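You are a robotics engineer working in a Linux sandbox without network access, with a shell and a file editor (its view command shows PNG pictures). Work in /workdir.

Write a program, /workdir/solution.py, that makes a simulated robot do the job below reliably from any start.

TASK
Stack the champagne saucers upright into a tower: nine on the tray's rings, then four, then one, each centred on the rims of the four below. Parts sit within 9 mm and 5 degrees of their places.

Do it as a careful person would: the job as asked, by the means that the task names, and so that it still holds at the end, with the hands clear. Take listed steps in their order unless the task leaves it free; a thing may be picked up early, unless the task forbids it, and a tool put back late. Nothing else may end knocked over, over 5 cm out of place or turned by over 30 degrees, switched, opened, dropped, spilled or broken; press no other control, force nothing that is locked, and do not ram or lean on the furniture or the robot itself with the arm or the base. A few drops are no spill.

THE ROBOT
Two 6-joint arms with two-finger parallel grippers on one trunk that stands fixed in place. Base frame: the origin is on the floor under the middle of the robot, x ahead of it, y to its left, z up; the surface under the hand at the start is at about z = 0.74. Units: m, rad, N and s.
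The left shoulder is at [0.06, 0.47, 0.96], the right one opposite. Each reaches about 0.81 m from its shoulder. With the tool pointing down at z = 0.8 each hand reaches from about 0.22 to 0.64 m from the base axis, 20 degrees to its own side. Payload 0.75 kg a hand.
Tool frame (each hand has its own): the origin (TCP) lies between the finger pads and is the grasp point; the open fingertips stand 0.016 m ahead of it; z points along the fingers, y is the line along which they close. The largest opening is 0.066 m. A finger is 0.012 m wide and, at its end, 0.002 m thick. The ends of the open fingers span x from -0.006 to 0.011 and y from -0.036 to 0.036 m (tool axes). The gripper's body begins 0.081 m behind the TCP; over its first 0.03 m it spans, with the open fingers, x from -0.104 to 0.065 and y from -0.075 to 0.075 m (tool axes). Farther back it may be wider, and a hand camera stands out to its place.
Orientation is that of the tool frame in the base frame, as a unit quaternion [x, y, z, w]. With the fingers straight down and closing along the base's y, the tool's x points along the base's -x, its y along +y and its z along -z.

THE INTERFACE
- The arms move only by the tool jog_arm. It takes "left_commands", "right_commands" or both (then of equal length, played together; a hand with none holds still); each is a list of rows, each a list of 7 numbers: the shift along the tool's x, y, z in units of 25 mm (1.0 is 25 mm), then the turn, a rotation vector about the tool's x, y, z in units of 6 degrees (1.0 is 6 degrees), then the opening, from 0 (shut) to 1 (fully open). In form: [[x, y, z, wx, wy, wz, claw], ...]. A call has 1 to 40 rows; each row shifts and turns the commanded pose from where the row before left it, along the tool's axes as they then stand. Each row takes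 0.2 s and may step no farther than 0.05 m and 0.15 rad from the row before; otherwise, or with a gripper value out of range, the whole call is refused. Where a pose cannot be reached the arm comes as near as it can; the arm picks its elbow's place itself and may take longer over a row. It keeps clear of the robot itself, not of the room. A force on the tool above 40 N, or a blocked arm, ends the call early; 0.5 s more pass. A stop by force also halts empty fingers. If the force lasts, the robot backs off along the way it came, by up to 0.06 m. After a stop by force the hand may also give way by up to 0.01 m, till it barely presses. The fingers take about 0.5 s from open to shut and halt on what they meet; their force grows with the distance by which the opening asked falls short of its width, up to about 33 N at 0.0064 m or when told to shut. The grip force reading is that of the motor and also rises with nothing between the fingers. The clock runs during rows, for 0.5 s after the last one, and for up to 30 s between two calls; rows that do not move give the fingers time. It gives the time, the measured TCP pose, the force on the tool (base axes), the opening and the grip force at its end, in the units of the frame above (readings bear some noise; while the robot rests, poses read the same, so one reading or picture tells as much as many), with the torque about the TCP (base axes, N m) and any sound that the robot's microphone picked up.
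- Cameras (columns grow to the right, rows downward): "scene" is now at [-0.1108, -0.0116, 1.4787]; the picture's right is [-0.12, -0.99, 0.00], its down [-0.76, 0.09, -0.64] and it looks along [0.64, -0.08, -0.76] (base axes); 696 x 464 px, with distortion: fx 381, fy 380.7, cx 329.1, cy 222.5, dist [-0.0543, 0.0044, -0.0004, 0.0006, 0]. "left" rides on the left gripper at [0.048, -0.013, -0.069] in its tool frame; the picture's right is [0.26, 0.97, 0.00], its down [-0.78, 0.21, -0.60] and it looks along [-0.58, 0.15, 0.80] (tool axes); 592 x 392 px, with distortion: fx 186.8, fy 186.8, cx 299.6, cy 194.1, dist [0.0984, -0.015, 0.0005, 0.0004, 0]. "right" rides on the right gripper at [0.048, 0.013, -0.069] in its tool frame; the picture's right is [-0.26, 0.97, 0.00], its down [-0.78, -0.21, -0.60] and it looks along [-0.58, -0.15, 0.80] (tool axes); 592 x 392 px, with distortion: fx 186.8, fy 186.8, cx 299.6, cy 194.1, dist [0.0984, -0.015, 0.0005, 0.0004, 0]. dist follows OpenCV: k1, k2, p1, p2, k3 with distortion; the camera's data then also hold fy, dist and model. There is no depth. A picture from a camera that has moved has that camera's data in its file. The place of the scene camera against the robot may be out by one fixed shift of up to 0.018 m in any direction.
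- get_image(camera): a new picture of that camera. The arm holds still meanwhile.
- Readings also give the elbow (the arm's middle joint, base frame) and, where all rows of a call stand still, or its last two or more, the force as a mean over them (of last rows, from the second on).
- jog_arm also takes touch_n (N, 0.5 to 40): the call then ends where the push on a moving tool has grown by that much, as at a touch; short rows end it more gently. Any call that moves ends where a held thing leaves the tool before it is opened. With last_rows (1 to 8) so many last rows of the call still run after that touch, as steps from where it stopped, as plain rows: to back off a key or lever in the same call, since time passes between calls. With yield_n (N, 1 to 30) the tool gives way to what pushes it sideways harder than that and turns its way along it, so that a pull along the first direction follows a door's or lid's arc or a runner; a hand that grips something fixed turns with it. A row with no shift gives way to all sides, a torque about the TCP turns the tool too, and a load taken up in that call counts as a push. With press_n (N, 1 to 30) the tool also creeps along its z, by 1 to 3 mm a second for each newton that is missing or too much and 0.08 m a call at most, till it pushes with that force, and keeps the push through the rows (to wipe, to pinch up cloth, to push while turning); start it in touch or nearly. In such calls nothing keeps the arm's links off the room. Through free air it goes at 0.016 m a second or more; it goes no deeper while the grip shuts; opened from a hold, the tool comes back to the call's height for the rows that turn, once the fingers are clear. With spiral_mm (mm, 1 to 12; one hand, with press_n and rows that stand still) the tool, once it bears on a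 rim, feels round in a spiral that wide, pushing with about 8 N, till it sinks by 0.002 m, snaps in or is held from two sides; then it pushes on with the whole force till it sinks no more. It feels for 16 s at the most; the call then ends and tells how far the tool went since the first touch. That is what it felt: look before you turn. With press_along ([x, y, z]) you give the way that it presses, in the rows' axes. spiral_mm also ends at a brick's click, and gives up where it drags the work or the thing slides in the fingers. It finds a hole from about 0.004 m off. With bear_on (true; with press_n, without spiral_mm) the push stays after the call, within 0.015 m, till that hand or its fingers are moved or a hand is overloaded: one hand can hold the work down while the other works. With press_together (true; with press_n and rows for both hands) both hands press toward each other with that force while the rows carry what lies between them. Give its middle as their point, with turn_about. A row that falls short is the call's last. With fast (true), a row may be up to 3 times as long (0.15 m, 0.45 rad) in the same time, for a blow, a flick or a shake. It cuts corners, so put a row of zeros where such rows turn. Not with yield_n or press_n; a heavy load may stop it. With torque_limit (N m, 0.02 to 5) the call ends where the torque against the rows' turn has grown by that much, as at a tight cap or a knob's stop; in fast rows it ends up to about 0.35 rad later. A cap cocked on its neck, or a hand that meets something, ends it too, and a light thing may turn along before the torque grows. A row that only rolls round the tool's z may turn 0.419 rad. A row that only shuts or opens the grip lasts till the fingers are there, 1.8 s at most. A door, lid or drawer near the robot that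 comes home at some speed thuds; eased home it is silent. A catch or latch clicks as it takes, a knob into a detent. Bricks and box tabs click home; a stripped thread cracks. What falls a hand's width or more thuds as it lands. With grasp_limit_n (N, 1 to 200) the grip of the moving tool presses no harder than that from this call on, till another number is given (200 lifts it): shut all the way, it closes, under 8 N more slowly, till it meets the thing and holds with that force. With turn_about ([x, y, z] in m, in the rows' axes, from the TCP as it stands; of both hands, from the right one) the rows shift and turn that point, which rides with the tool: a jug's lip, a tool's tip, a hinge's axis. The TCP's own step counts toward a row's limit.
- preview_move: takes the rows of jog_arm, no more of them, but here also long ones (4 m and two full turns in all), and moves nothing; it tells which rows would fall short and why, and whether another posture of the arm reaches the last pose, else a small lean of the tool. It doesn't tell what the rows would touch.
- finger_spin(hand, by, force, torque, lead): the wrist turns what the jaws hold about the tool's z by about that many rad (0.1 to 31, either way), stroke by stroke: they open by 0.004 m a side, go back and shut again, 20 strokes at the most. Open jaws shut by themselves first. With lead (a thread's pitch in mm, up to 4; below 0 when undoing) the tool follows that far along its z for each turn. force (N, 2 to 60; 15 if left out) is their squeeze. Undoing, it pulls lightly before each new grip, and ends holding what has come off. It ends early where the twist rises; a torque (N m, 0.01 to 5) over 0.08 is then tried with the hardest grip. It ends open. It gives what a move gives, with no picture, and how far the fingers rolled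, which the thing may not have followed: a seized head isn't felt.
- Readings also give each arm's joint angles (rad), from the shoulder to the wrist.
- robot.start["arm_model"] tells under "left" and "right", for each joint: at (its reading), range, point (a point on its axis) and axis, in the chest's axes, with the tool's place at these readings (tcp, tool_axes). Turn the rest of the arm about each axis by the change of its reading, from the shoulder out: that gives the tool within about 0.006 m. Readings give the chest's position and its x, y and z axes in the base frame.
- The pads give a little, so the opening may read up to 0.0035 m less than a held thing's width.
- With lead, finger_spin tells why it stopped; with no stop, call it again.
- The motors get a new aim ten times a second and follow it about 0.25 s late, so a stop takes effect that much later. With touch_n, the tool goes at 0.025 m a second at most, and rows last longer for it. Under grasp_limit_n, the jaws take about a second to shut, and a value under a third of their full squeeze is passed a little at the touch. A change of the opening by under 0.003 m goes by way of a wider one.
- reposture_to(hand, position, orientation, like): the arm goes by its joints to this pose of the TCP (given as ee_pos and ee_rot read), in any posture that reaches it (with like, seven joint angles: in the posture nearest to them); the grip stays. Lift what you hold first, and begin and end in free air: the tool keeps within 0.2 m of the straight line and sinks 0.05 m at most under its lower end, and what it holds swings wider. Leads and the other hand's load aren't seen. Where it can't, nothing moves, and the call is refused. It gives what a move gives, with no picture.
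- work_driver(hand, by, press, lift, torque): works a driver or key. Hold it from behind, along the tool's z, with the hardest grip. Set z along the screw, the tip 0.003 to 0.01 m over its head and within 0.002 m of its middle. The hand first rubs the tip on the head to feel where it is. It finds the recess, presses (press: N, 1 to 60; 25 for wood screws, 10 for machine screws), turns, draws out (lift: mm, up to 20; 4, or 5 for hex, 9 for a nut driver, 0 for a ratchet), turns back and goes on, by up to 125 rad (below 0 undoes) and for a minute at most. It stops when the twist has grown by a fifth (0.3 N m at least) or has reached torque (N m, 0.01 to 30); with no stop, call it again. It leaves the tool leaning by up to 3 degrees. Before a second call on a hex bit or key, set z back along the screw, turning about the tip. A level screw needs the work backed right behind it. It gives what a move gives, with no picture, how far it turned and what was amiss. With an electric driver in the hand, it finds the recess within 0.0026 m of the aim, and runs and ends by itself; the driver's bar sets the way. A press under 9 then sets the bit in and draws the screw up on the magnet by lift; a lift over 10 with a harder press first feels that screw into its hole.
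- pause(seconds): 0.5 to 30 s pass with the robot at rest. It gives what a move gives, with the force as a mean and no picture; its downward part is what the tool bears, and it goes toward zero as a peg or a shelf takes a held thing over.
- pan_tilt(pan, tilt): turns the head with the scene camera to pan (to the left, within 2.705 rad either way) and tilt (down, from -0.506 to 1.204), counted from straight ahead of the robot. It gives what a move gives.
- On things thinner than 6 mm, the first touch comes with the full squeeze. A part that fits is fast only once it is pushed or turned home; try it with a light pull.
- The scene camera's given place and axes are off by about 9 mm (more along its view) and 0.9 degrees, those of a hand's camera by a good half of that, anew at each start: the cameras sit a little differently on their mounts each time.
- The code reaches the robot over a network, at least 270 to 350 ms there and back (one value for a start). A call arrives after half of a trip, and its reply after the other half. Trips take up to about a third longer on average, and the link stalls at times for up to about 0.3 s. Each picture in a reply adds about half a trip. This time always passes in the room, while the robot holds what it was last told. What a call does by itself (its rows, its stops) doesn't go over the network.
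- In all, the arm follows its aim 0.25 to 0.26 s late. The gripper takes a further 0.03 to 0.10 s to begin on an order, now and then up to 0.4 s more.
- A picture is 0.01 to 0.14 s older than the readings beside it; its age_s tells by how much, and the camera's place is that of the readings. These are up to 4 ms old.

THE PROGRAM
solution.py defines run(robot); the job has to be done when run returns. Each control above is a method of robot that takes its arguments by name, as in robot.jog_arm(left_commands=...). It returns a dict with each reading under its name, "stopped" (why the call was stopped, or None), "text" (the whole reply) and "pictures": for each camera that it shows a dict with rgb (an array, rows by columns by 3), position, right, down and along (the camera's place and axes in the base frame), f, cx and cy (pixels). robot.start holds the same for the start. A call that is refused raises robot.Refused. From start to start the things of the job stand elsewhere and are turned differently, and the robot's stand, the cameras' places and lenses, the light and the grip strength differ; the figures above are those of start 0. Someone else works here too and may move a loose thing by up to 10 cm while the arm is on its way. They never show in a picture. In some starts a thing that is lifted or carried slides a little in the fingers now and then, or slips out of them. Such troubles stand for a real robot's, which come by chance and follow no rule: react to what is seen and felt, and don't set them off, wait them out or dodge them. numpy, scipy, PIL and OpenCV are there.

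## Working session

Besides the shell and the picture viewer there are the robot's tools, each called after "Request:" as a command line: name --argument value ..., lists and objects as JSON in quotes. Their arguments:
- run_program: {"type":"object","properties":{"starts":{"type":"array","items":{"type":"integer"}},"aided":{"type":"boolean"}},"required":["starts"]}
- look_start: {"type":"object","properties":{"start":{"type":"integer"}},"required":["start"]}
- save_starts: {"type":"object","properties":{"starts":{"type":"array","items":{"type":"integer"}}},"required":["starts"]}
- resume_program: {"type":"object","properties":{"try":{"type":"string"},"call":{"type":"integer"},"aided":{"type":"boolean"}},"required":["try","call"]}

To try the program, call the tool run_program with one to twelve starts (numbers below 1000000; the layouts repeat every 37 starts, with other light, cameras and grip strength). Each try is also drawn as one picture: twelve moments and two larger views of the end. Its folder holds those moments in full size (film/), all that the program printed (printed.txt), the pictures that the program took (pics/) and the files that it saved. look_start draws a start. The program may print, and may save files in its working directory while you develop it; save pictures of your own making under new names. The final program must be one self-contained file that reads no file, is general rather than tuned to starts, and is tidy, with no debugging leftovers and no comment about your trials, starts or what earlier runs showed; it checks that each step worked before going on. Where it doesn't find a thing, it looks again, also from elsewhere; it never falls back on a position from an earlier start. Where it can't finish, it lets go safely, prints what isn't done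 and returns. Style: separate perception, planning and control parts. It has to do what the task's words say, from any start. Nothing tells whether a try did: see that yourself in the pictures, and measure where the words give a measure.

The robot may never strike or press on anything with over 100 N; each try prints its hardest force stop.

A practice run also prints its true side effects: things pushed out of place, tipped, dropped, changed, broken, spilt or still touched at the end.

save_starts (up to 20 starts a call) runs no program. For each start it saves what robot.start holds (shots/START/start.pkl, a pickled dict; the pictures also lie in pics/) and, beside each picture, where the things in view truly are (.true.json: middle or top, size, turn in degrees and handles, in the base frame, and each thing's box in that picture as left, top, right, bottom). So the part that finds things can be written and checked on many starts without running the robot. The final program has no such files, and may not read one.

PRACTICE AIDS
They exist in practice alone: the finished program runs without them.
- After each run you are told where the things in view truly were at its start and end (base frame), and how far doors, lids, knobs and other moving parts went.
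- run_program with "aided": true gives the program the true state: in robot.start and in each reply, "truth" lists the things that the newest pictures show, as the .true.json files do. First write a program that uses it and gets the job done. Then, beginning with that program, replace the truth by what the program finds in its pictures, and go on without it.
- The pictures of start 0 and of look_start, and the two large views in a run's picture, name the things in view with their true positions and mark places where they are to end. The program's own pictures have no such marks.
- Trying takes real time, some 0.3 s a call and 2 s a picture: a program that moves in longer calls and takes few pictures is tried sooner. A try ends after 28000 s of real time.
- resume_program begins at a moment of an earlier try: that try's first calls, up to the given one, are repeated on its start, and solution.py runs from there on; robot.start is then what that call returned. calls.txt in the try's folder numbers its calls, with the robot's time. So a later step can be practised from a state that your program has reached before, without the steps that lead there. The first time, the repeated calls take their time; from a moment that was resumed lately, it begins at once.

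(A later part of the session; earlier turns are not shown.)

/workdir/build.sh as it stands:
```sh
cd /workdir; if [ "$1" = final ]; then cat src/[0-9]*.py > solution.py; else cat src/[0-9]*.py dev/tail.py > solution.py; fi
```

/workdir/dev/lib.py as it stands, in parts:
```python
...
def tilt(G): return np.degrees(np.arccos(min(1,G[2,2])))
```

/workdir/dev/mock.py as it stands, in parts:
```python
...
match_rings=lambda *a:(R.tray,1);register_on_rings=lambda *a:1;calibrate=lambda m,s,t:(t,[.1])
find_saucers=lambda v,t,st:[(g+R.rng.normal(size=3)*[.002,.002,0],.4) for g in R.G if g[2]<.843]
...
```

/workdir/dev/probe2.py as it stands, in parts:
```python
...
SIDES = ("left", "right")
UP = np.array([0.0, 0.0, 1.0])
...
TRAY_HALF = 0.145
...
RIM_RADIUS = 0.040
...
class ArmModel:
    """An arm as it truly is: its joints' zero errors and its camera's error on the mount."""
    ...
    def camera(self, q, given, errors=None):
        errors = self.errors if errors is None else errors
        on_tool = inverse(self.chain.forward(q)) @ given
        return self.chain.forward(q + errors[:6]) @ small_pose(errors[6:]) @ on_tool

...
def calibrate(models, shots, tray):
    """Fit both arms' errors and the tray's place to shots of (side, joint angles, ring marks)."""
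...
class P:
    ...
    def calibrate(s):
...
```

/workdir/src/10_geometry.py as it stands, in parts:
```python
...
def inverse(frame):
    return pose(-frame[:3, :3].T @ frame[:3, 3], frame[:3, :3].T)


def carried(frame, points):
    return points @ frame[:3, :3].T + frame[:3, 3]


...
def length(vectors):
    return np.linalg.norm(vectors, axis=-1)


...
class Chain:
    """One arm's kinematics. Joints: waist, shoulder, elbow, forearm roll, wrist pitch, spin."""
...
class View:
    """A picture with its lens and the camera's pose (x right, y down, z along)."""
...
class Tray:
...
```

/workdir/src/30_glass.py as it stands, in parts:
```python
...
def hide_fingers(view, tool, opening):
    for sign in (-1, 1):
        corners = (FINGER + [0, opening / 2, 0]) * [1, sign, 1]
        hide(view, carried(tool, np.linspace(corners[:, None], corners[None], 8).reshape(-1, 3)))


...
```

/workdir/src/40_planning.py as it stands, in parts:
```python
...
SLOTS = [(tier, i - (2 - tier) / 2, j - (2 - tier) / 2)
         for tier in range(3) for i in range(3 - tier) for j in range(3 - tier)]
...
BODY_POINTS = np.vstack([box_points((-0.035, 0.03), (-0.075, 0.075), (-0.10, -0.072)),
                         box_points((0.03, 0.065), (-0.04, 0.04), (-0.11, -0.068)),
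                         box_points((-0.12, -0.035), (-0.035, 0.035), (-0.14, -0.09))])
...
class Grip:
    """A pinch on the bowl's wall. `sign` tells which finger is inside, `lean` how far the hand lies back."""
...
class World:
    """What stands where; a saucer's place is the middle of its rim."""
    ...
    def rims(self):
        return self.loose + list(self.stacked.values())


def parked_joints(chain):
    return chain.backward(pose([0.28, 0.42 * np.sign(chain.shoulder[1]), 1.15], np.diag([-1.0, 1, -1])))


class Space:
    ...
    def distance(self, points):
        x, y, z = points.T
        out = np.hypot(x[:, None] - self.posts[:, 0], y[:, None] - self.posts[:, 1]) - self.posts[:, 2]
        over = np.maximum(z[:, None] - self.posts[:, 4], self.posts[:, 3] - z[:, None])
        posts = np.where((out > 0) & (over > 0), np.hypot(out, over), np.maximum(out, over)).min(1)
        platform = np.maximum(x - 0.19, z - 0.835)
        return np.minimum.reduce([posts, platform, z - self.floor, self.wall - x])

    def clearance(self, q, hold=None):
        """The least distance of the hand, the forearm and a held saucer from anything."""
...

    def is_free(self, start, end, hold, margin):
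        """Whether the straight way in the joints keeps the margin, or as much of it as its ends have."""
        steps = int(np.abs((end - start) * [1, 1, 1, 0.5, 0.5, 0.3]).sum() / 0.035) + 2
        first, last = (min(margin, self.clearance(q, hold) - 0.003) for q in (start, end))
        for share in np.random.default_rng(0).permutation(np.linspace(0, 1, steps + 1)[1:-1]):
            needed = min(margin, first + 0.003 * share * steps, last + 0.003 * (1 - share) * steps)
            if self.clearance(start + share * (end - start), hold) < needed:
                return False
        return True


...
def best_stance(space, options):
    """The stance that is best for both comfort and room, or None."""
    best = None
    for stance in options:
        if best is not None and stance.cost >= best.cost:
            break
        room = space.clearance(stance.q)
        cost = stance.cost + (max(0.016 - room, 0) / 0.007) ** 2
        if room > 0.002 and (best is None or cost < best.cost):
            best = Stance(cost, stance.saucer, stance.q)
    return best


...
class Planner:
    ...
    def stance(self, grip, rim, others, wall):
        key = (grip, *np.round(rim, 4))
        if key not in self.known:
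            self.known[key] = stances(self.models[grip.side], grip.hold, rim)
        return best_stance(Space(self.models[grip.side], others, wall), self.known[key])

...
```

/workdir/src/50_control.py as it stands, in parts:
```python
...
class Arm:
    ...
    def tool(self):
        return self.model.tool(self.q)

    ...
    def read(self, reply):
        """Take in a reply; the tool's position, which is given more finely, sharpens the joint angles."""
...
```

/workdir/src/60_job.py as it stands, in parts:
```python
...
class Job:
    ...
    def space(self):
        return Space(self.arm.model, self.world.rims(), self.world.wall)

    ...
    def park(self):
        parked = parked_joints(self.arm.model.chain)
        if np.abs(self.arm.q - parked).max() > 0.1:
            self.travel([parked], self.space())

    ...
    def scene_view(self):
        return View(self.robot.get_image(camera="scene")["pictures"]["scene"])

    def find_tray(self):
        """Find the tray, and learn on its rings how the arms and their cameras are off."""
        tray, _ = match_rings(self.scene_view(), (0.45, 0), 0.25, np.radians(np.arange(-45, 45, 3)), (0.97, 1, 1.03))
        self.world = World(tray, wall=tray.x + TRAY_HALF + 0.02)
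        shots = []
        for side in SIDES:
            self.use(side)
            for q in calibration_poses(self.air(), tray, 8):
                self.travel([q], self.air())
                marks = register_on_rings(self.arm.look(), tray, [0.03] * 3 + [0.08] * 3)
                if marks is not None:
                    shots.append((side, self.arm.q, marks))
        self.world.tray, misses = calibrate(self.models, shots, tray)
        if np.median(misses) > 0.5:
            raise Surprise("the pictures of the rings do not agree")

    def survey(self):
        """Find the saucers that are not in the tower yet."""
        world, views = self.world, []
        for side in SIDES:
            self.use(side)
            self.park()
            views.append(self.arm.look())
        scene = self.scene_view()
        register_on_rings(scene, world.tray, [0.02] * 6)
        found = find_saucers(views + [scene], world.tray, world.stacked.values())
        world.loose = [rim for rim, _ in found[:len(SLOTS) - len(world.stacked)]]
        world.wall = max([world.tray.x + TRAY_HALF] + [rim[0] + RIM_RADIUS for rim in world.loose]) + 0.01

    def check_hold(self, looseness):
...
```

View /workdir/tmp/a.png

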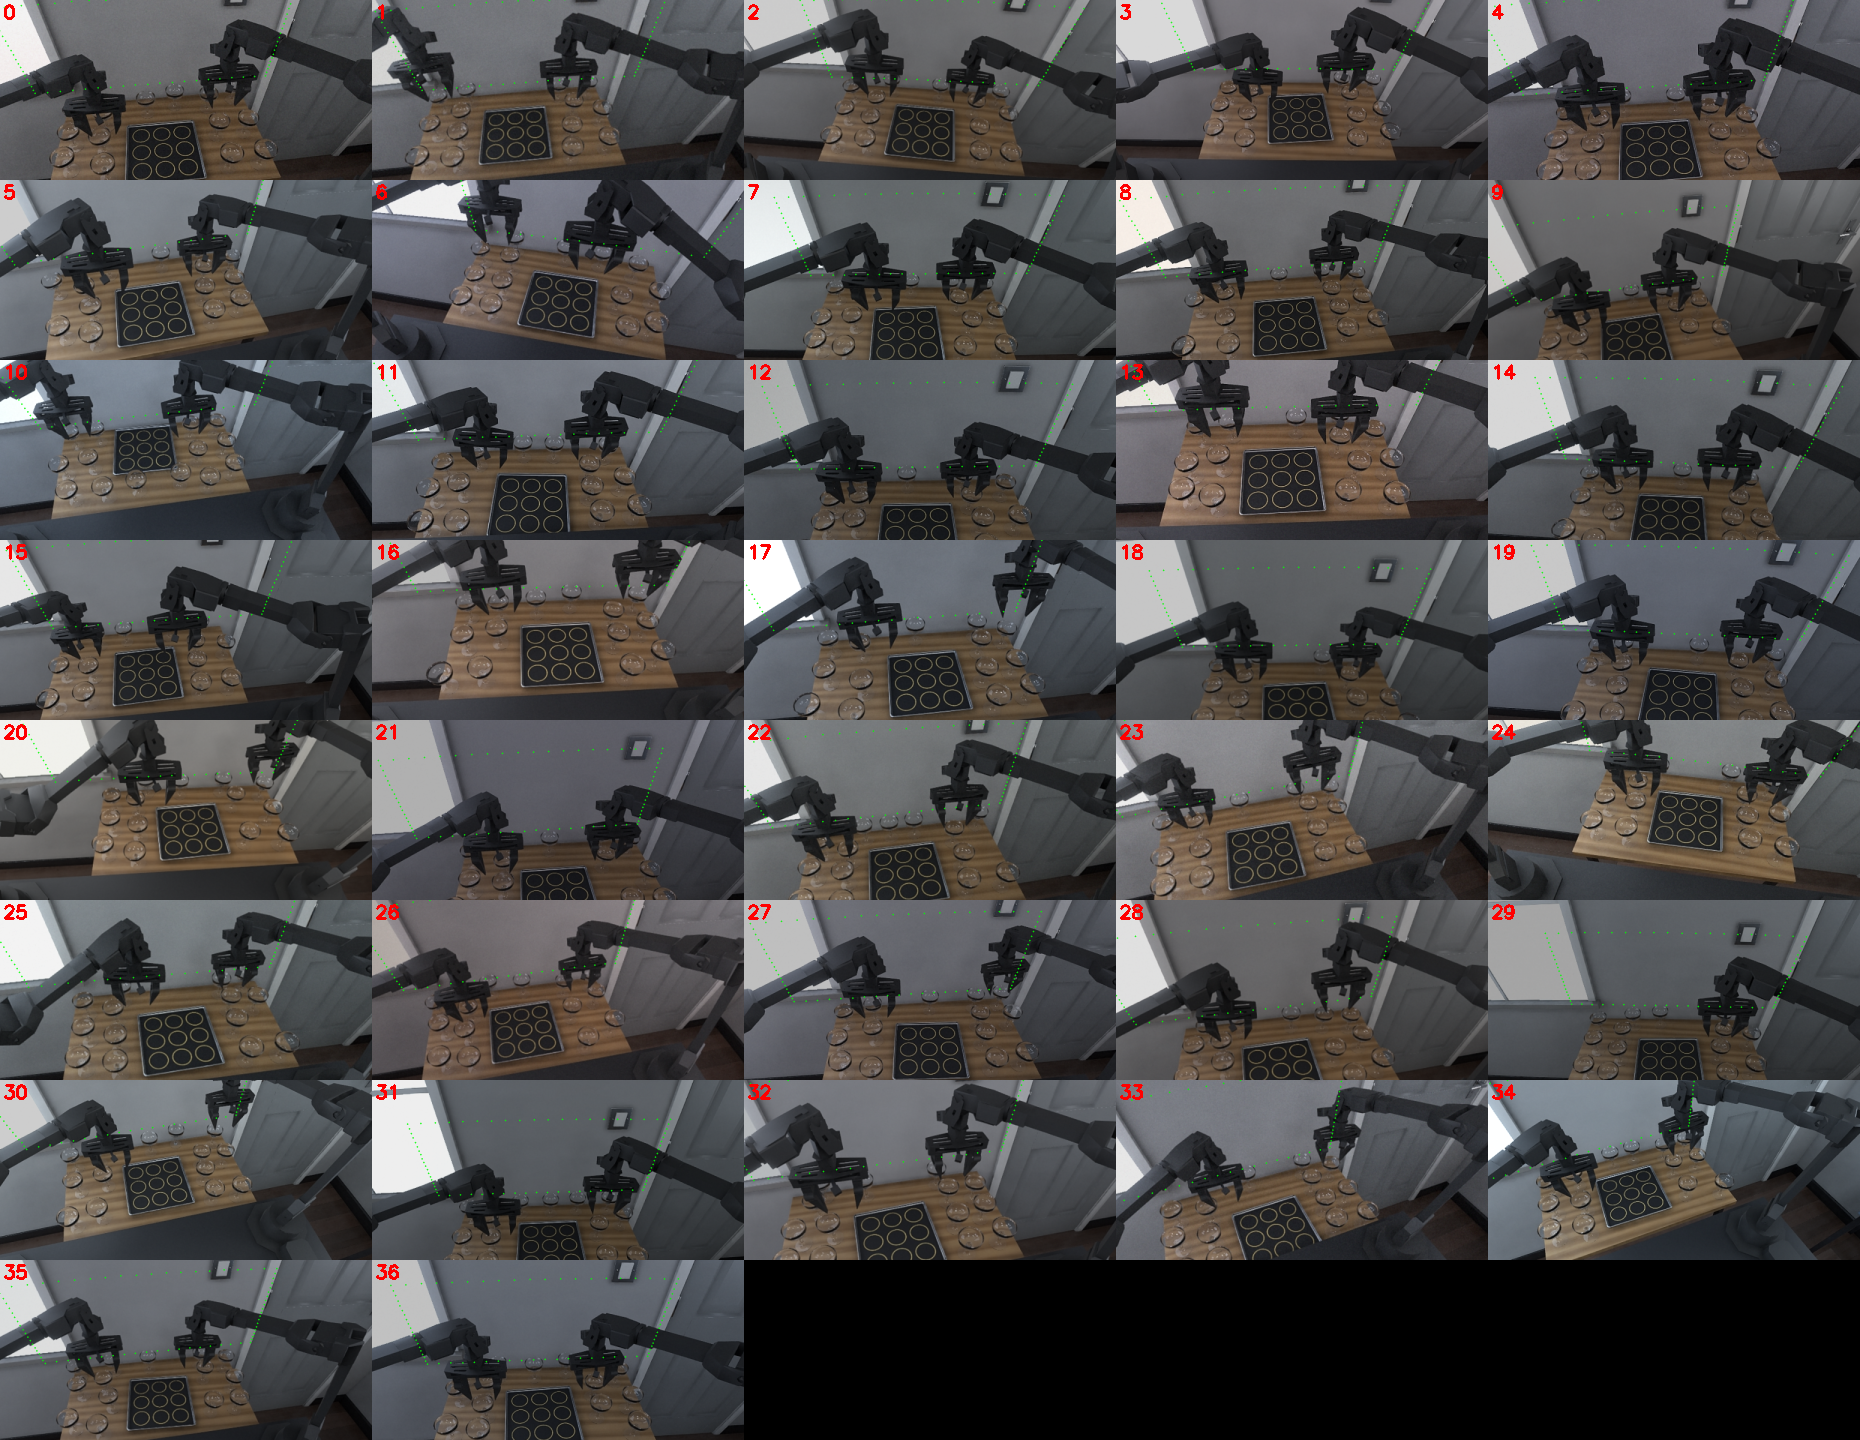

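```bash
cd /workdir; python - <<'E'
import json,glob
L=set()
for s in range(37):
    T=json.load(open(f'shots/{s}/pics/000_scene.true.json'))['things']
    for t in T:
        if 'switch' in t['name']: L.add((s,tuple(t['axis']),tuple(t['centre']),[x['yaw'] for x in T if 'tray' in x['name']][0],max(x['centre'][0] for x in T if 'saucer' in x['name'])))
for l in sorted(L):print(l)
s=open('src/40_planning.py').read()
s=s.replace("z - self.floor, self.wall - x])","z - self.floor, self.wall + 0.022 - x])")
s=s.replace('''    def is_free(''','''    def wall_gap(self, q):
        return self.wall - carried(self.model.tool(q), BODY_POINTS)[:, 0].max()

    def is_free(''')
s=s.replace('''        room = space.clearance(stance.q)
        cost = stance.cost + (max(0.016 - room, 0) / 0.007) ** 2
        if room > 0.002 and (best''','''        room, gap = space.clearance(stance.q), space.wall_gap(stance.q)
        cost = stance.cost + (max(0.016 - room, 0) / 0.007) ** 2 + (max(0.05 - gap, 0) / 0.035) ** 2
        if room > 0.002 and gap > 0 and (best''')
open('src/40_planning.py','w').write(s)
s=open('src/60_job.py').read()
s=s.replace('''        tray, _ = match_rings(self.scene_view(), (0.45, 0), 0.25, np.radians(np.arange(-45, 45, 3)), (0.97, 1, 1.03))
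        self.world = World(tray, wall=tray.x + TRAY_HALF + 0.02)
''','''        scene = self.scene_view()
        tray, _ = match_rings(scene, (0.45, 0), 0.25, np.radians(np.arange(-45, 45, 3)), (0.97, 1, 1.03))
        self.world = World(tray, [rim for rim, _ in find_saucers([scene], tray, [])[:len(SLOTS)]])
        self.world.wall = self.world.extent() - 0.02
''')
s=s.replace("        world.wall = max([world.tray.x + TRAY_HALF] + [rim[0] + RIM_RADIUS for rim in world.loose]) + 0.01\n","        world.wall = max(world.wall, world.extent() + 0.008)\n")
open('src/60_job.py','w').write(s)
s=open('src/40_planning.py').read()
s=s.replace('''        return self.loose + list(self.stacked.values())
''','''        return self.loose + list(self.stacked.values())

    def extent(self):
        """How far ahead things stand; a wall may be right behind them."""
        return max([self.tray.x + TRAY_HALF] + [rim[0] + RIM_RADIUS for rim in self.loose])
''')
open('src/40_planning.py','w').write(s)
E
cd dev; (timeout 560 python mock.py $(seq 0 2 36) > ../tmp/m0.txt &  timeout 560 python mock.py $(seq 1 2 36) > ../tmp/m1.txt; wait); cat ../tmp/m0.txt ../tmp/m1.txt | sed 's/np.float64//'
```

```text
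(0, (0.0, -1.0, 0.0), (0.734, -0.35, 1.193), -91.0, 0.684)
(1, (0.0, -1.0, 0.0), (0.684, -0.25, 1.193), -91.0, 0.638)
(2, (0.0, -1.0, 0.0), (0.684, -0.3, 1.193), -92.0, 0.64)
(3, (0.0, -1.0, 0.0), (0.684, -0.35, 1.193), -86.0, 0.656)
(5, (0.0, -1.0, 0.0), (0.734, -0.35, 1.193), -91.0, 0.683)
(7, (0.0, -1.0, 0.0), (0.684, -0.3, 1.193), -87.0, 0.638)
(8, (0.0, -1.0, 0.0), (0.684, -0.35, 1.193), -90.0, 0.645)
(11, (0.0, -1.0, 0.0), (0.634, -0.3, 1.193), -94.0, 0.589)
(12, (0.0, -1.0, 0.0), (0.684, -0.35, 1.193), -91.0, 0.642)
(14, (0.0, -1.0, 0.0), (0.684, -0.3, 1.193), -90.0, 0.64)
(17, (0.0, -1.0, 0.0), (0.684, -0.4, 1.193), -90.0, 0.65)
(18, (0.0, -1.0, 0.0), (0.684, -0.35, 1.193), -87.0, 0.66)
(19, (0.0, -1.0, 0.0), (0.684, -0.35, 1.193), -93.0, 0.629)
(21, (0.0, -1.0, 0.0), (0.734, -0.45, 1.193), -90.0, 0.686)
(22, (0.0, -1.0, 0.0), (0.684, -0.35, 1.193), -90.0, 0.636)
(25, (0.0, -1.0, 0.0), (0.684, -0.4, 1.193), -88.0, 0.644)
(26, (0.0, -1.0, 0.0), (0.684, -0.35, 1.193), -90.0, 0.659)
(27, (0.0, -1.0, 0.0), (0.684, -0.4, 1.193), -94.0, 0.631)
(28, (0.0, -1.0, 0.0), (0.684, -0.4, 1.193), -179.0, 0.616)
(31, (0.0, -1.0, 0.0), (0.734, -0.35, 1.193), -90.0, 0.685)
(32, (0.0, -1.0, 0.0), (0.684, -0.35, 1.193), -86.0, 0.651)
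(33, (0.0, -1.0, 0.0), (0.634, -0.45, 1.193), -179.0, 0.598)
(35, (0.0, -1.0, 0.0), (0.684, -0.35, 1.193), -93.0, 0.629)
(36, (0.0, -1.0, 0.0), (0.734, -0.35, 1.193), -87.0, 0.687)
0 stacked 14 err 0.9 calls 195 rows 1657 pics 88 worst ((0.0152), 55, 'settle') maxx 0.705 wall 0.731 17
2 stacked 14 err 0.5 calls 195 rows 1585 pics 88 worst ((0.0157), 72, 'settle') maxx 0.651 wall 0.685 18
4 stacked 14 err 0.8 calls 194 rows 1512 pics 88 worst ((0.0108), 22, 'settle') maxx 0.701 wall 0.739 13
6 stacked 14 err 0.8 calls 195 rows 1618 pics 88 worst ((0.0102), 47, 'settle') maxx 0.679 wall 0.707 15
8 stacked 14 err 0.6 calls 194 rows 1567 pics 88 worst ((0.0147), 74, 'travel') maxx 0.666 wall 0.693 16
10 stacked 14 err 0.8 calls 196 rows 1653 pics 88 worst ((0.0157), 134, 'settle') maxx 0.647 wall 0.685 13
12 stacked 14 err 0.6 calls 195 rows 1695 pics 88 worst ((0.0115), 109, 'settle') maxx 0.656 wall 0.690 17
14 stacked 14 err 0.8 calls 195 rows 1698 pics 88 worst ((0.013), 133, 'settle') maxx 0.655 wall 0.688 17
16 stacked 14 err 0.6 calls 194 rows 1612 pics 88 worst ((0.0156), 44, 'put') maxx 0.657 wall 0.685 15
18 stacked 14 err 0.6 calls 197 rows 1649 pics 88 worst ((0.0167), 172, 'settle') maxx 0.681 wall 0.707 17
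20 stacked 14 err 0.5 calls 195 rows 1607 pics 88 worst ((0.0063), 59, 'settle') maxx 0.678 wall 0.708 16
22 stacked 14 err 1.0 calls 196 rows 1655 pics 88 worst ((0.015), 172, 'settle') maxx 0.658 wall 0.685 17
24 stacked 14 err 0.7 calls 196 rows 1559 pics 88 worst ((0.0153), 24, 'settle') maxx 0.706 wall 0.741 13
26 stacked 14 err 0.7 calls 196 rows 1598 pics 88 worst ((0.0102), 35, 'settle') maxx 0.666 wall 0.709 16
28 stacked 14 err 0.7 calls 196 rows 1607 pics 88 worst ((0.0121), 60, 'settle') maxx 0.630 wall 0.665 21
30 stacked 14 err 0.8 calls 194 rows 1519 pics 88 worst ((0.0167), 34, 'settle') maxx 0.680 wall 0.709 15
32 stacked 14 err 0.9 calls 196 rows 1662 pics 88 worst ((0.0114), 60, 'settle') maxx 0.672 wall 0.702 18
34 stacked 14 err 0.8 calls 193 rows 1508 pics 88 worst ((0.0129), 46, 'settle') maxx 0.702 wall 0.731 13
36 stacked 14 err 0.6 calls 197 rows 1637 pics 88 worst ((0.0146), 95, 'put') maxx 0.698 wall 0.733 15
1 stacked 14 err 0.9 calls 196 rows 1620 pics 88 worst ((0.0134), 74, 'settle') maxx 0.659 wall 0.684 17
3 stacked 14 err 0.9 calls 195 rows 1618 pics 88 worst ((0.0157), 34, 'settle') maxx 0.672 wall 0.702 17
5 stacked 14 err 0.7 calls 196 rows 1660 pics 88 worst ((0.0138), 73, 'settle') maxx 0.704 wall 0.730 16
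7 stacked 14 err 0.6 calls 193 rows 1600 pics 88 worst ((0.0145), 58, 'settle') maxx 0.655 wall 0.684 16
9 stacked 14 err 0.8 calls 196 rows 1566 pics 88 worst ((0.0145), 110, 'settle') maxx 0.710 wall 0.744 13
11 stacked 14 err 0.6 calls 195 rows 1700 pics 88 worst ((0.0082), 38, 'travel') maxx 0.606 wall 0.638 19
13 stacked 14 err 0.9 calls 196 rows 1671 pics 88 worst ((0.0129), 85, 'settle') maxx 0.664 wall 0.692 16
15 stacked 14 err 0.6 calls 194 rows 1525 pics 88 worst ((0.0144), 71, 'settle') maxx 0.656 wall 0.683 16
17 stacked 14 err 0.7 calls 194 rows 1563 pics 88 worst ((0.013), 35, 'settle') maxx 0.678 wall 0.699 15
19 stacked 14 err 0.8 calls 194 rows 1594 pics 88 worst ((0.0157), 84, 'settle') maxx 0.661 wall 0.676 17
21 stacked 14 err 1.1 calls 195 rows 1610 pics 88 worst ((0.0116), 59, 'settle') maxx 0.707 wall 0.737 14
23 stacked 14 err 0.7 calls 195 rows 1634 pics 88 worst ((0.0124), 72, 'settle') maxx 0.652 wall 0.680 18
25 stacked 14 err 0.6 calls 193 rows 1547 pics 88 worst ((0.0102), 22, 'settle') maxx 0.665 wall 0.691 18
27 stacked 14 err 0.7 calls 193 rows 1562 pics 88 worst ((0.0172), 58, 'settle') maxx 0.652 wall 0.679 18
29 stacked 14 err 0.6 calls 197 rows 1678 pics 88 worst ((0.0119), 123, 'settle') maxx 0.706 wall 0.739 15
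31 stacked 14 err 0.7 calls 195 rows 1534 pics 88 worst ((0.0158), 73, 'settle') maxx 0.702 wall 0.731 14
33 stacked 14 err 1.1 calls 194 rows 1658 pics 88 worst ((0.0069), 74, 'travel') maxx 0.616 wall 0.646 23
35 stacked 14 err 0.6 calls 195 rows 1582 pics 88 worst ((0.0144), 132, 'settle') maxx 0.650 wall 0.676 19
```

```bash
cd /workdir; python - <<'E'
s=open('src/60_job.py').read()
s=s.replace('''                    shots.append((side, self.arm.q, marks))
        self.world.tray, misses = calibrate(self.models, shots, tray)
''','''                    shots.append((side, self.arm.q, marks))
            self.park()
        tray, misses = calibrate(self.models, shots, tray)
        self.world = World(tray)
''')
open('src/60_job.py','w').write(s)
E
cd dev; python mock.py 3; cd ..; sh build.sh
```

```text
3 stacked 14 err 0.9 calls 195 rows 1618 pics 88 worst (np.float64(0.0157), 34, 'settle') maxx 0.672 wall 0.702 16
```

Request:
run_program --starts '[0,1]' --aided true

```text
start 0: the program ran to its end; ended at 732 s after 340 calls; force stops 0; side effects: none; picture: runs/011_start0/film.png
truly, at the start (base frame, m): tower tray middle [0.421, -0.043, 0.747], turned -91.0 degrees; champagne saucer middle [0.328, 0.165, 0.79], turned -87.0 degrees; champagne saucer middle [0.451, 0.186, 0.79], turned -80.0 degrees; champagne saucer middle [0.579, 0.185, 0.79], turned -113.0 degrees; champagne saucer middle [0.638, 0.008, 0.79], turned 102.0 degrees; champagne saucer middle [0.371, 0.307, 0.79], turned -60.0 degrees; champagne saucer middle [0.487, 0.305, 0.79], turned -98.0 degrees; champagne saucer middle [0.61, 0.309, 0.79], turned 85.0 degrees; champagne saucer middle [0.318, -0.273, 0.79], turned -87.0 degrees; champagne saucer middle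 [0.471, -0.268, 0.79], turned -101.0 degrees; champagne saucer middle [0.636, -0.264, 0.79], turned -98.0 degrees; champagne saucer middle [0.671, -0.119, 0.79], turned 131.0 degrees; champagne saucer middle [0.318, -0.395, 0.79], turned -86.0 degrees; champagne saucer middle [0.473, -0.386, 0.79], turned -94.0 degrees; champagne saucer middle [0.684, -0.397, 0.79], turned -92.0 degrees; light switch rocker middle [0.734, -0.35, 1.193], turned to 7.0 degrees (shut -7.0, open 7.0)
truly, at the end (base frame, m): tower tray middle [0.421, -0.043, 0.747], turned -91.0 degrees; champagne saucer middle [0.421, -0.043, 0.995], turned -114.0 degrees; champagne saucer middle [0.336, -0.045, 0.795], turned -131.0 degrees; champagne saucer middle [0.466, -0.002, 0.895], turned -135.0 degrees; champagne saucer middle [0.422, -0.129, 0.795], turned 126.0 degrees; champagne saucer middle [0.423, -0.043, 0.795], turned 177.0 degrees; champagne saucer middle [0.334, -0.129, 0.795], turned 129.0 degrees; champagne saucer middle [0.379, 0.001, 0.895], turned 34.0 degrees; champagne saucer middle [0.507, -0.045, 0.795], turned 26.0 degrees; champagne saucer middle [0.378, -0.086, 0.895], turned -42.0 degrees; champagne saucer middle [0.463, -0.086, 0.895], turned -70.0 degrees; champagne saucer middle [0.509, 0.043, 0.795], turned 152.0 degrees; champagne saucer middle [0.337, 0.045, 0.795], turned 58.0 degrees; champagne saucer middle [0.421, 0.042, 0.795], turned 30.0 degrees; champagne saucer middle [0.506, -0.131, 0.795], turned -14.0 degrees
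truly, parts that move: light switch rocker turns from -7 (shut) to 7 (open) degrees: 7 at the start, 7 to 7 on the way, 7 at the end
survey 0.48 0.47 0.44 0.41 0.40 0.38 0.38 0.37 0.32 0.32 0.32 0.31 0.28 0.28 0.17 0.16 0.16
survey 0.55 0.51 0.50 0.47 0.42 0.42 0.38 0.37 0.36 0.33 0.33 0.31 0.31 0.30 0.17 0.16 0.14
62 (0, 0.0, -1.0) l seen (2.0 0.2) (5.0 2.4 0.0) 0
Looking again: the saucer is no longer where it was
survey 0.56 0.50 0.47 0.43 0.41 0.37 0.37 0.36 0.32 0.32 0.31 0.31 0.29 0.18 0.16 0.14 0.13
90 (0, 1.0, 0.0) r seen (-1.9 -1.4) (2.3 1.3 0.0) 0
109 (0, 1.0, 1.0) r seen (0.8 1.6) (3.0 2.9 0.0) 0
127 (0, 1.0, -1.0) r seen (-0.4 -1.8) (2.6 1.6 0.0) 0
150 (0, 0.0, 1.0) r seen (-0.8 0.1) (1.4 0.6 0.0) 0
171 (0, 0.0, 0.0) l seen (1.5 0.1) (4.7 2.0 0.0) 0
191 (0, -1.0, -1.0) l seen (-0.8 -0.1) (3.3 1.1 0.0) 0
213 (0, -1.0, 0.0) l seen (0.4 -2.7) (4.1 -1.3 0.0) 0
237 (0, -1.0, 1.0) r seen (2.2 2.3) (3.8 2.3 0.0) 0
256 (1, 0.5, -0.5) r seen (-0.5 1.7) (2.1 2.8 -0.0) 0
282 (1, 0.5, 0.5) l seen (0.8 -0.1) (3.9 0.4 -0.0) 0
300 (1, -0.5, 0.5) l seen (0.9 -0.1) (3.3 2.2 -0.0) 0
319 (1, -0.5, -0.5) r seen (0.6 0.3) (3.5 1.6 -0.0) 0
339 (2, 0.0, 0.0) r seen (-0.3 0.5) (2.7 2.0 0.0) 0
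real 1268 cpu 106 calls 340 sim 732

start 1: the program ran to its end; ended at 694 s after 317 calls; force stops 0; side effects: none; picture: runs/011_start1/film.png
truly, at the start (base frame, m): tower tray middle [0.426, 0.067, 0.747], turned -91.0 degrees; champagne saucer middle [0.283, 0.284, 0.79], turned -90.0 degrees; champagne saucer middle [0.397, 0.28, 0.79], turned -90.0 degrees; champagne saucer middle [0.507, 0.282, 0.79], turned -90.0 degrees; champagne saucer middle [0.638, 0.273, 0.79], turned -91.0 degrees; champagne saucer middle [0.301, 0.414, 0.79], turned 174.0 degrees; champagne saucer middle [0.451, 0.4, 0.79], turned -77.0 degrees; champagne saucer middle [0.611, 0.398, 0.79], turned 34.0 degrees; champagne saucer middle [0.275, -0.146, 0.79], turned -85.0 degrees; champagne saucer middle [0.375, -0.164, 0.79], turned -89.0 degrees; champagne saucer middle [0.505, -0.198, 0.79], turned -80.0 degrees; champagne saucer middle [0.618, -0.149, 0.79], turned 171.0 degrees; champagne saucer middle [0.302, -0.292, 0.79], turned -52.0 degrees; champagne saucer middle [0.448, -0.308, 0.79], turned -97.0 degrees; champagne saucer middle [0.621, -0.293, 0.79], turned -162.0 degrees; light switch rocker middle [0.684, -0.25, 1.193], turned to 7.0 degrees (shut -7.0, open 7.0)
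truly, at the end (base frame, m): tower tray middle [0.426, 0.067, 0.747], turned -91.0 degrees; champagne saucer middle [0.428, 0.153, 0.795], turned 179.0 degrees; champagne saucer middle [0.34, -0.018, 0.795], turned 164.0 degrees; champagne saucer middle [0.427, 0.067, 0.995], turned -139.0 degrees; champagne saucer middle [0.515, 0.063, 0.795], turned -100.0 degrees; champagne saucer middle [0.425, -0.02, 0.795], turned 8.0 degrees; champagne saucer middle [0.513, 0.151, 0.795], turned -143.0 degrees; champagne saucer middle [0.385, 0.11, 0.895], turned 12.0 degrees; champagne saucer middle [0.47, 0.109, 0.895], turned -49.0 degrees; champagne saucer middle [0.514, -0.019, 0.795], turned -48.0 degrees; champagne saucer middle [0.343, 0.068, 0.795], turned -29.0 degrees; champagne saucer middle [0.468, 0.023, 0.895], turned -168.0 degrees; champagne saucer middle [0.343, 0.154, 0.795], turned 128.0 degrees; champagne saucer middle [0.428, 0.068, 0.795], turned -24.0 degrees; champagne saucer middle [0.383, 0.024, 0.895], turned -147.0 degrees; light switch rocker middle [0.684, -0.25, 1.193], turned to 7.0 degrees (shut -7.0, open 7.0)
truly, parts that move: light switch rocker turns from -7 (shut) to 7 (open) degrees: 7 at the start, 7 to 7 on the way, 7 at the end
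survey 0.44 0.42 0.41 0.41 0.40 0.37 0.37 0.35 0.34 0.30 0.30 0.27 0.26 0.25 0.18 0.16 0.16
survey 0.54 0.52 0.47 0.47 0.44 0.39 0.38 0.36 0.35 0.34 0.34 0.32 0.31 0.29 0.16 0.15 0.12
62 (0, 1.0, -1.0) r seen (2.6 2.3) (-1.4 4.0 0.0) 0
80 (0, 1.0, 1.0) l seen (-2.3 0.4) (-5.2 1.3 0.0) 0
101 (0, 1.0, 0.0) l seen (2.8 -1.4) (-1.8 -0.4 0.0) 0
120 (0, 0.0, -1.0) l seen (-0.0 -0.3) (-4.0 1.6 0.0) 0
137 (0, 0.0, 1.0) l seen (-1.0 0.6) (-3.8 1.8 0.0) 0
155 (0, 0.0, 0.0) r seen (1.9 1.9) (-2.4 3.2 0.0) 0
176 (0, -1.0, 1.0) r seen (1.8 0.9) (-2.4 1.4 0.0) 0
194 (0, -1.0, 0.0) r seen (3.3 1.0) (-1.0 1.8 0.0) 0
216 (0, -1.0, -1.0) l seen (1.8 -0.6) (-2.6 2.2 0.0) 0
235 (1, 0.5, 0.5) l seen (-0.0 -0.2) (-4.3 2.7 -0.0) 0
259 (1, 0.5, -0.5) r seen (-0.1 0.6) (-4.9 2.1 -0.0) 0
278 (1, -0.5, -0.5) r seen (1.1 -0.0) (-3.5 1.7 -0.0) 0
298 (1, -0.5, 0.5) l seen (1.0 -0.6) (-2.9 1.3 -0.0) 0
316 (2, 0.0, 0.0) l seen (0.1 0.9) (-3.4 2.2 0.0) 0
real 1209 cpu 101 calls 317 sim 694
```

View /workdir/runs/011_start0/film.png

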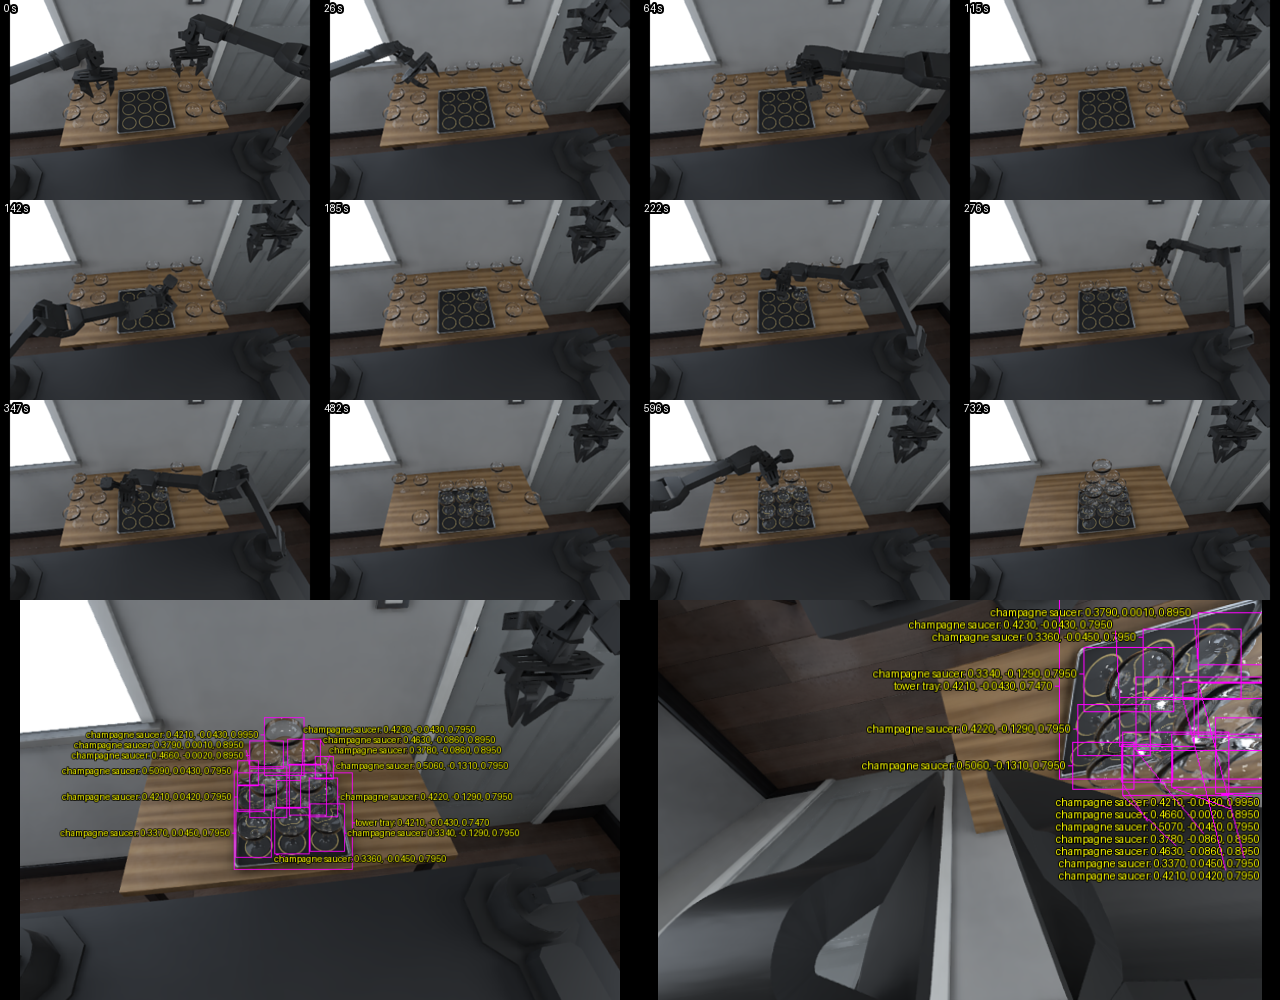

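```bash
cd /workdir; cat > dev/logs.py <<'E'
exec(open('/workdir/dev/lib.py').read())
import os,re,warnings;warnings.simplefilter('ignore')
def mm(v): return '(' + ' '.join('%5.1f' % (x * 1e3) for x in v) + ')'
class Run:
    def __init__(s,name):
        s.dir=glob.glob(f'/workdir/runs/*{name}')[0];s.L=pickle.load(open(s.dir+'/log.pkl','rb'));s.start=s.L[0]['start']
        s.M={h:ArmModel(Chain(h,s.start)) for h in SIDES}
        c=[e for e in s.L if e['k']=='cal']
        if c:
            s.tray=Tray(**c[0]['tray'])
            for h in SIDES:s.M[h].errors=c[0]['errors'][h]
        s.n=int(s.dir.split('start')[1]);_,c,yaw=truth(s.n);s.true_tray=Tray(*c,(yaw+np.pi/4)%(np.pi/2)-np.pi/4)
        if hasattr(s,'tray'):s.bias=np.r_[s.tray.x-c[0],s.tray.y-c[1],0]
        s.pics={e['n']:e for e in s.L if e['k']=='get_image'}
    def view(s,n):
        e=s.pics[n];f=glob.glob(f"{s.dir}/pics/{n:03d}_{e['h']}.png")[0];v=View(dict(e['pic'],rgb=cv2.imread(f)[...,::-1]))
        if e['h']!='scene':v.pose=s.M[e['h']].camera(e['q'],v.given);hide_fingers(v,s.tool(n),e['width'])
        return v
    def tool(s,n):e=s.pics[n];return s.M[e['h']].tool(e['q'])
    def truth(s,n):
        return [t for t in ([e['truth'] for e in s.L if e['n']<=n and e.get('truth')] or [[]])[-1] if 'saucer' in t['name']]
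    def near(s,n,p):
        T=s.truth(n);return min(T,key=lambda t:length(t['centre']+s.bias-p)) if T else None
E
cat > dev/d1.py <<'E'
exec(open('/workdir/dev/logs.py').read())
R=Run(sys.argv[1]);print(R.tray,R.true_tray)
for e in R.L:
    if e['k']=='move':print('MOVE',e['n'],e['rim'][:2],e['grip'][:2],round(np.degrees(e['grip'][2])),e['slot']);g=Grip(*e['grip'])
    if e['k']=='standing':
        t=R.near(e['n'],e['rim']-.05*UP);c=t['centre']+R.bias
        print('  stand',e['n'],'exp',mm((e['rim']-c)[:2]),*(['None'] if e['seen'] is None else ['err',mm((e['seen']-c)[:2]),np.round(e['ev'],2)]))
    if e['k']=='held':
        G=e['saucer'];c=carried(G,-.05*UP);t=R.near(e['n'],c);H=inverse(e['hold']);up=H[:3,2];tip=carried(e['hold'],.016*UP)
        print('  held ',e['n'],'err',mm(c-t['centre']-R.bias),'tilt %.1f/%d'%(tilt(G),t['tilt']),'beta %.1f lean %.1f'%(np.degrees(np.arcsin(-up[1]*g.sign)),np.degrees(np.arctan2(-up[0],-up[2]))),'tip',mm(tip),'w',R.pics[e['n']]['width'])
E
cd dev; python d1.py 011_start0
```

```text
Tray(x=np.float64(0.41830641581073164), y=np.float64(-0.04498713769001712), yaw=np.float64(-0.014618287841119997)) Tray(x=np.float64(0.421), y=np.float64(-0.043), yaw=np.float64(-0.01745329251994332))
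MOVE 41 [0.632 0.006] ('left', -1) 45 (0, 0.0, -1.0)
  stand 43 exp ( -3.3  -0.0) err (  0.5  -0.1) [0.62 0.12]
  held  48 err ( -2.1  -6.7  -6.8) tilt 7.5/6 beta 12.4 lean 50.6 tip ( 38.4   1.2 -13.1) w 0.0058
  held  50 err ( -0.9   0.4   0.5) tilt 12.1/12 beta 4.0 lean 40.5 tip ( 37.0  10.1 -13.7) w 0.0053
  held  56 err ( -0.3   0.0   1.0) tilt 0.3/0 beta 3.9 lean 40.1 tip ( 36.9   9.9 -14.1) w 0.0053
  stand 62 exp ( -2.3  -0.4) err ( -0.3  -0.2) [0.67 0.6 ]
MOVE 62 [ 0.314 -0.398] ('right', 1) 20 (0, 1.0, -1.0)
  stand 65 exp (-59.3  -7.0) None
MOVE 71 [ 0.312 -0.276] ('right', 1) 20 (0, 1.0, 0.0)
  stand 73 exp ( -3.3  -1.0) err ( -2.0  -0.3) [0.68 0.36]
  held  78 err ( -0.7   0.9  -0.0) tilt 3.9/4 beta 15.1 lean 18.1 tip ( 36.2  -6.8 -19.5) w 0.0048
  held  80 err ( -0.5  -0.0   0.6) tilt 1.8/2 beta 14.6 lean 15.6 tip ( 34.9  -8.1 -18.6) w 0.0043
  held  86 err ( -0.1   0.3   0.3) tilt 0.2/0 beta 14.6 lean 15.6 tip ( 35.3  -8.2 -18.5) w 0.0043
  stand 90 exp (  0.4   0.7) err ( -1.5  -0.7) [0.54 0.78]
MOVE 90 [ 0.666 -0.122] ('right', 1) 30 (0, 1.0, 1.0)
  stand 92 exp ( -2.3  -1.0) err (  0.1  -1.2) [0.57 0.38]
  held  99 err (  0.8  -0.7   0.2) tilt 3.5/4 beta 8.7 lean 26.6 tip ( 36.8  -8.3 -16.6) w 0.0044
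  held  101 err (  0.9  -0.3  -0.2) tilt 0.7/0 beta 9.1 lean 26.6 tip ( 36.9  -8.4 -16.2) w 0.0043
  held  105 err (  1.2  -0.1   0.1) tilt 0.2/1 beta 8.8 lean 26.7 tip ( 36.8  -8.4 -16.0) w 0.0043
  stand 109 exp ( -0.3  -0.9) err (  0.5   0.8) [0.62 0.44]
MOVE 109 [ 0.678 -0.4  ] ('right', 1) 20 (0, 1.0, -1.0)
  stand 111 exp ( -3.3  -1.0) err ( -1.1  -1.0) [0.61 0.5 ]
  held  117 err ( -1.3  -0.8   0.2) tilt 1.6/2 beta 12.2 lean 19.2 tip ( 35.8  -7.8 -19.1) w 0.0041
  held  119 err ( -1.1   0.5   0.9) tilt 0.3/0 beta 12.4 lean 19.0 tip ( 34.2  -7.3 -19.6) w 0.0041
  held  123 err ( -0.7  -0.2   1.1) tilt 0.3/0 beta 12.4 lean 18.9 tip ( 34.3  -7.3 -19.7) w 0.0041
  stand 127 exp (  0.1   0.3) err ( -0.3  -1.5) [0.49 0.74]
MOVE 127 [ 0.46  -0.382] ('right', 1) 20 (0, 0.0, 1.0)
  stand 129 exp (-10.3   6.0) err ( -1.3  -1.2) [0.66 0.37]
  held  134 err ( -1.6  -0.0   0.6) tilt 2.3/3 beta 13.0 lean 19.1 tip ( 36.1  -7.6 -18.7) w 0.0039
  held  136 err (  0.2   0.5  -0.2) tilt 0.1/0 beta 13.3 lean 18.8 tip ( 35.1  -9.1 -18.2) w 0.0037
  held  144 err (  0.5   0.5  -0.1) tilt 0.5/0 beta 13.7 lean 18.6 tip ( 35.0  -8.4 -18.7) w 0.0037
  stand 150 exp (  1.3   1.4) err (  0.4   1.5) [0.62 0.54]
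MOVE 150 [0.368 0.306] ('left', -1) 20 (0, 0.0, 0.0)
  stand 153 exp ( -0.3   1.0) err (  0.6   1.6) [0.69 0.55]
  held  159 err (  1.0   0.3   1.6) tilt 1.7/2 beta 11.8 lean 18.8 tip ( 35.0   7.0 -19.5) w 0.0037
  held  161 err ( -1.5  -0.2   0.8) tilt 0.9/1 beta 11.5 lean 18.9 tip ( 35.2   6.8 -19.2) w 0.0037
  held  165 err ( -0.8   0.7   1.4) tilt 0.6/1 beta 12.1 lean 18.8 tip ( 36.1   6.9 -19.4) w 0.0037
  stand 171 exp ( -2.0   0.0) err ( -0.5   0.1) [0.61 0.44]
MOVE 171 [0.478 0.298] ('left', -1) 20 (0, -1.0, -1.0)
  stand 173 exp ( -6.3  -5.0) err (  1.1   1.7) [0.65 0.4 ]
  held  178 err (  0.5   0.3   1.0) tilt 0.5/1 beta 11.1 lean 19.5 tip ( 34.7   6.1 -20.2) w 0.0041
  held  180 err ( -0.4   0.7  -0.3) tilt 0.7/0 beta 11.4 lean 19.6 tip ( 36.0   6.6 -18.0) w 0.0041
  held  186 err ( -0.3   0.9   0.7) tilt 0.3/1 beta 11.4 lean 19.3 tip ( 36.3   6.6 -19.7) w 0.0041
  stand 191 exp ( -0.7   0.9) err ( -1.4   0.8) [0.49 0.56]
MOVE 191 [0.446 0.184] ('left', -1) 20 (0, -1.0, 0.0)
  stand 193 exp ( -2.3  -0.0) err (  0.8   0.4) [0.6  0.38]
  held  200 err ( -0.1   0.6   1.1) tilt 0.6/1 beta 10.8 lean 19.7 tip ( 35.9   6.0 -19.1) w 0.0041
  held  202 err ( -0.2   0.2   0.3) tilt 0.3/0 beta 10.5 lean 19.5 tip ( 36.0   6.4 -19.1) w 0.0041
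  held  208 err ( -0.9   1.8  -0.2) tilt 1.4/1 beta 11.3 lean 20.5 tip ( 36.0   7.0 -18.8) w 0.0039
  stand 213 exp ( -1.4   3.3) err ( -1.0   0.6) [0.54 0.51]
MOVE 213 [ 0.37 -0.39] ('right', 1) 20 (0, -1.0, 1.0)
  stand 216 exp ( -3.3   1.0) err ( -1.5  -0.2) [0.71 0.34]
  held  221 err ( -1.6   0.1   0.8) tilt 3.5/3 beta 13.8 lean 19.5 tip ( 36.6  -7.3 -18.8) w 0.0041
  held  223 err (  0.9   1.3  -0.2) tilt 0.8/1 beta 14.1 lean 19.5 tip ( 35.1  -9.4 -17.1) w 0.0041
  held  231 err ( -0.1   1.2   0.4) tilt 0.3/0 beta 14.1 lean 19.3 tip ( 34.7  -8.7 -19.4) w 0.0041
  stand 237 exp ( -1.1  -0.3) err (  1.0   1.9) [0.63 0.43]
MOVE 237 [ 0.63  -0.266] ('right', 1) 20 (1, 0.5, -0.5)
  stand 239 exp ( -3.3  -0.0) err ( -0.1  -0.7) [0.67 0.38]
  held  245 err ( -0.4  -0.7   0.4) tilt 2.9/3 beta 13.5 lean 19.9 tip ( 35.9  -7.2 -19.7) w 0.0049
  held  247 err ( -0.2   0.5  -0.2) tilt 0.8/0 beta 14.2 lean 20.0 tip ( 35.7  -7.4 -19.7) w 0.0048
  held  252 err ( -0.1  -0.2   0.5) tilt 0.1/0 beta 14.4 lean 20.0 tip ( 35.6  -7.9 -19.3) w 0.0048
  stand 256 exp (  0.6  -0.8) err (  0.0   0.9) [0.64 0.52]
MOVE 256 [0.576 0.182] ('left', -1) 20 (1, 0.5, 0.5)
  stand 259 exp ( -0.3  -1.0) err (  0.6  -0.4) [0.67 0.5 ]
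  held  266 err (  0.5   0.6   0.5) tilt 2.9/2 beta 13.5 lean 19.3 tip ( 37.3   5.7 -19.8) w 0.0046
  held  268 err ( -0.8   0.0   0.0) tilt 0.7/1 beta 13.1 lean 19.7 tip ( 36.6   5.3 -18.1) w 0.0046
  held  276 err (  0.0   0.1  -0.2) tilt 0.5/0 beta 13.2 lean 19.8 tip ( 36.6   5.9 -18.6) w 0.0046
  stand 282 exp ( -1.2   1.6) err ( -0.4   1.4) [0.69 0.43]
MOVE 282 [0.606 0.306] ('left', -1) 20 (1, -0.5, 0.5)
  stand 284 exp ( -1.3  -1.0) err (  1.3   0.3) [0.66 0.53]
  held  289 err (  0.2  -0.4   1.3) tilt 0.4/0 beta 11.2 lean 20.3 tip ( 36.0   5.1 -18.8) w 0.0048
  held  291 err ( -0.5   0.2   0.6) tilt 0.4/0 beta 11.4 lean 20.3 tip ( 36.8   6.1 -18.7) w 0.0048
  held  296 err ( -0.5  -0.2  -0.1) tilt 0.0/0 beta 11.7 lean 20.0 tip ( 36.7   5.4 -18.7) w 0.0048
  stand 300 exp ( -0.6  -0.2) err (  0.3  -0.2) [0.61 0.46]
MOVE 300 [ 0.46  -0.266] ('right', 1) 20 (1, -0.5, -0.5)
  stand 303 exp ( -8.3   4.0) err ( -0.5  -0.6) [0.61 0.4 ]
  held  309 err ( -0.4   0.3   0.1) tilt 1.8/2 beta 12.7 lean 19.5 tip ( 36.8  -7.2 -18.4) w 0.0046
  held  311 err ( -0.9   1.0   0.5) tilt 1.9/2 beta 10.9 lean 19.7 tip ( 35.7  -8.3 -16.1) w 0.0039
  held  315 err ( -0.5   1.1  -0.1) tilt 0.3/0 beta 10.7 lean 19.7 tip ( 35.9  -7.9 -15.8) w 0.0039
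  stand 319 exp ( -0.8   0.4) err ( -0.3   0.7) [0.63 0.51]
MOVE 319 [0.324 0.164] ('right', 1) 30 (2, 0.0, 0.0)
  stand 321 exp ( -1.3   1.0) err (  1.3   1.1) [0.6  0.31]
  held  328 err (  1.9   1.0   0.3) tilt 1.9/2 beta 12.2 lean 27.6 tip ( 34.8  -8.9 -21.4) w 0.0054
  held  330 err (  0.1   0.4   0.8) tilt 0.3/0 beta 12.1 lean 27.6 tip ( 34.7  -9.3 -21.0) w 0.0053
  held  335 err (  0.3   0.9   0.6) tilt 0.6/0 beta 12.4 lean 27.6 tip ( 34.7  -9.3 -20.8) w 0.0053
  stand 339 exp (  0.0   0.0) err ( -0.3   0.5) [0.67 0.54]
```

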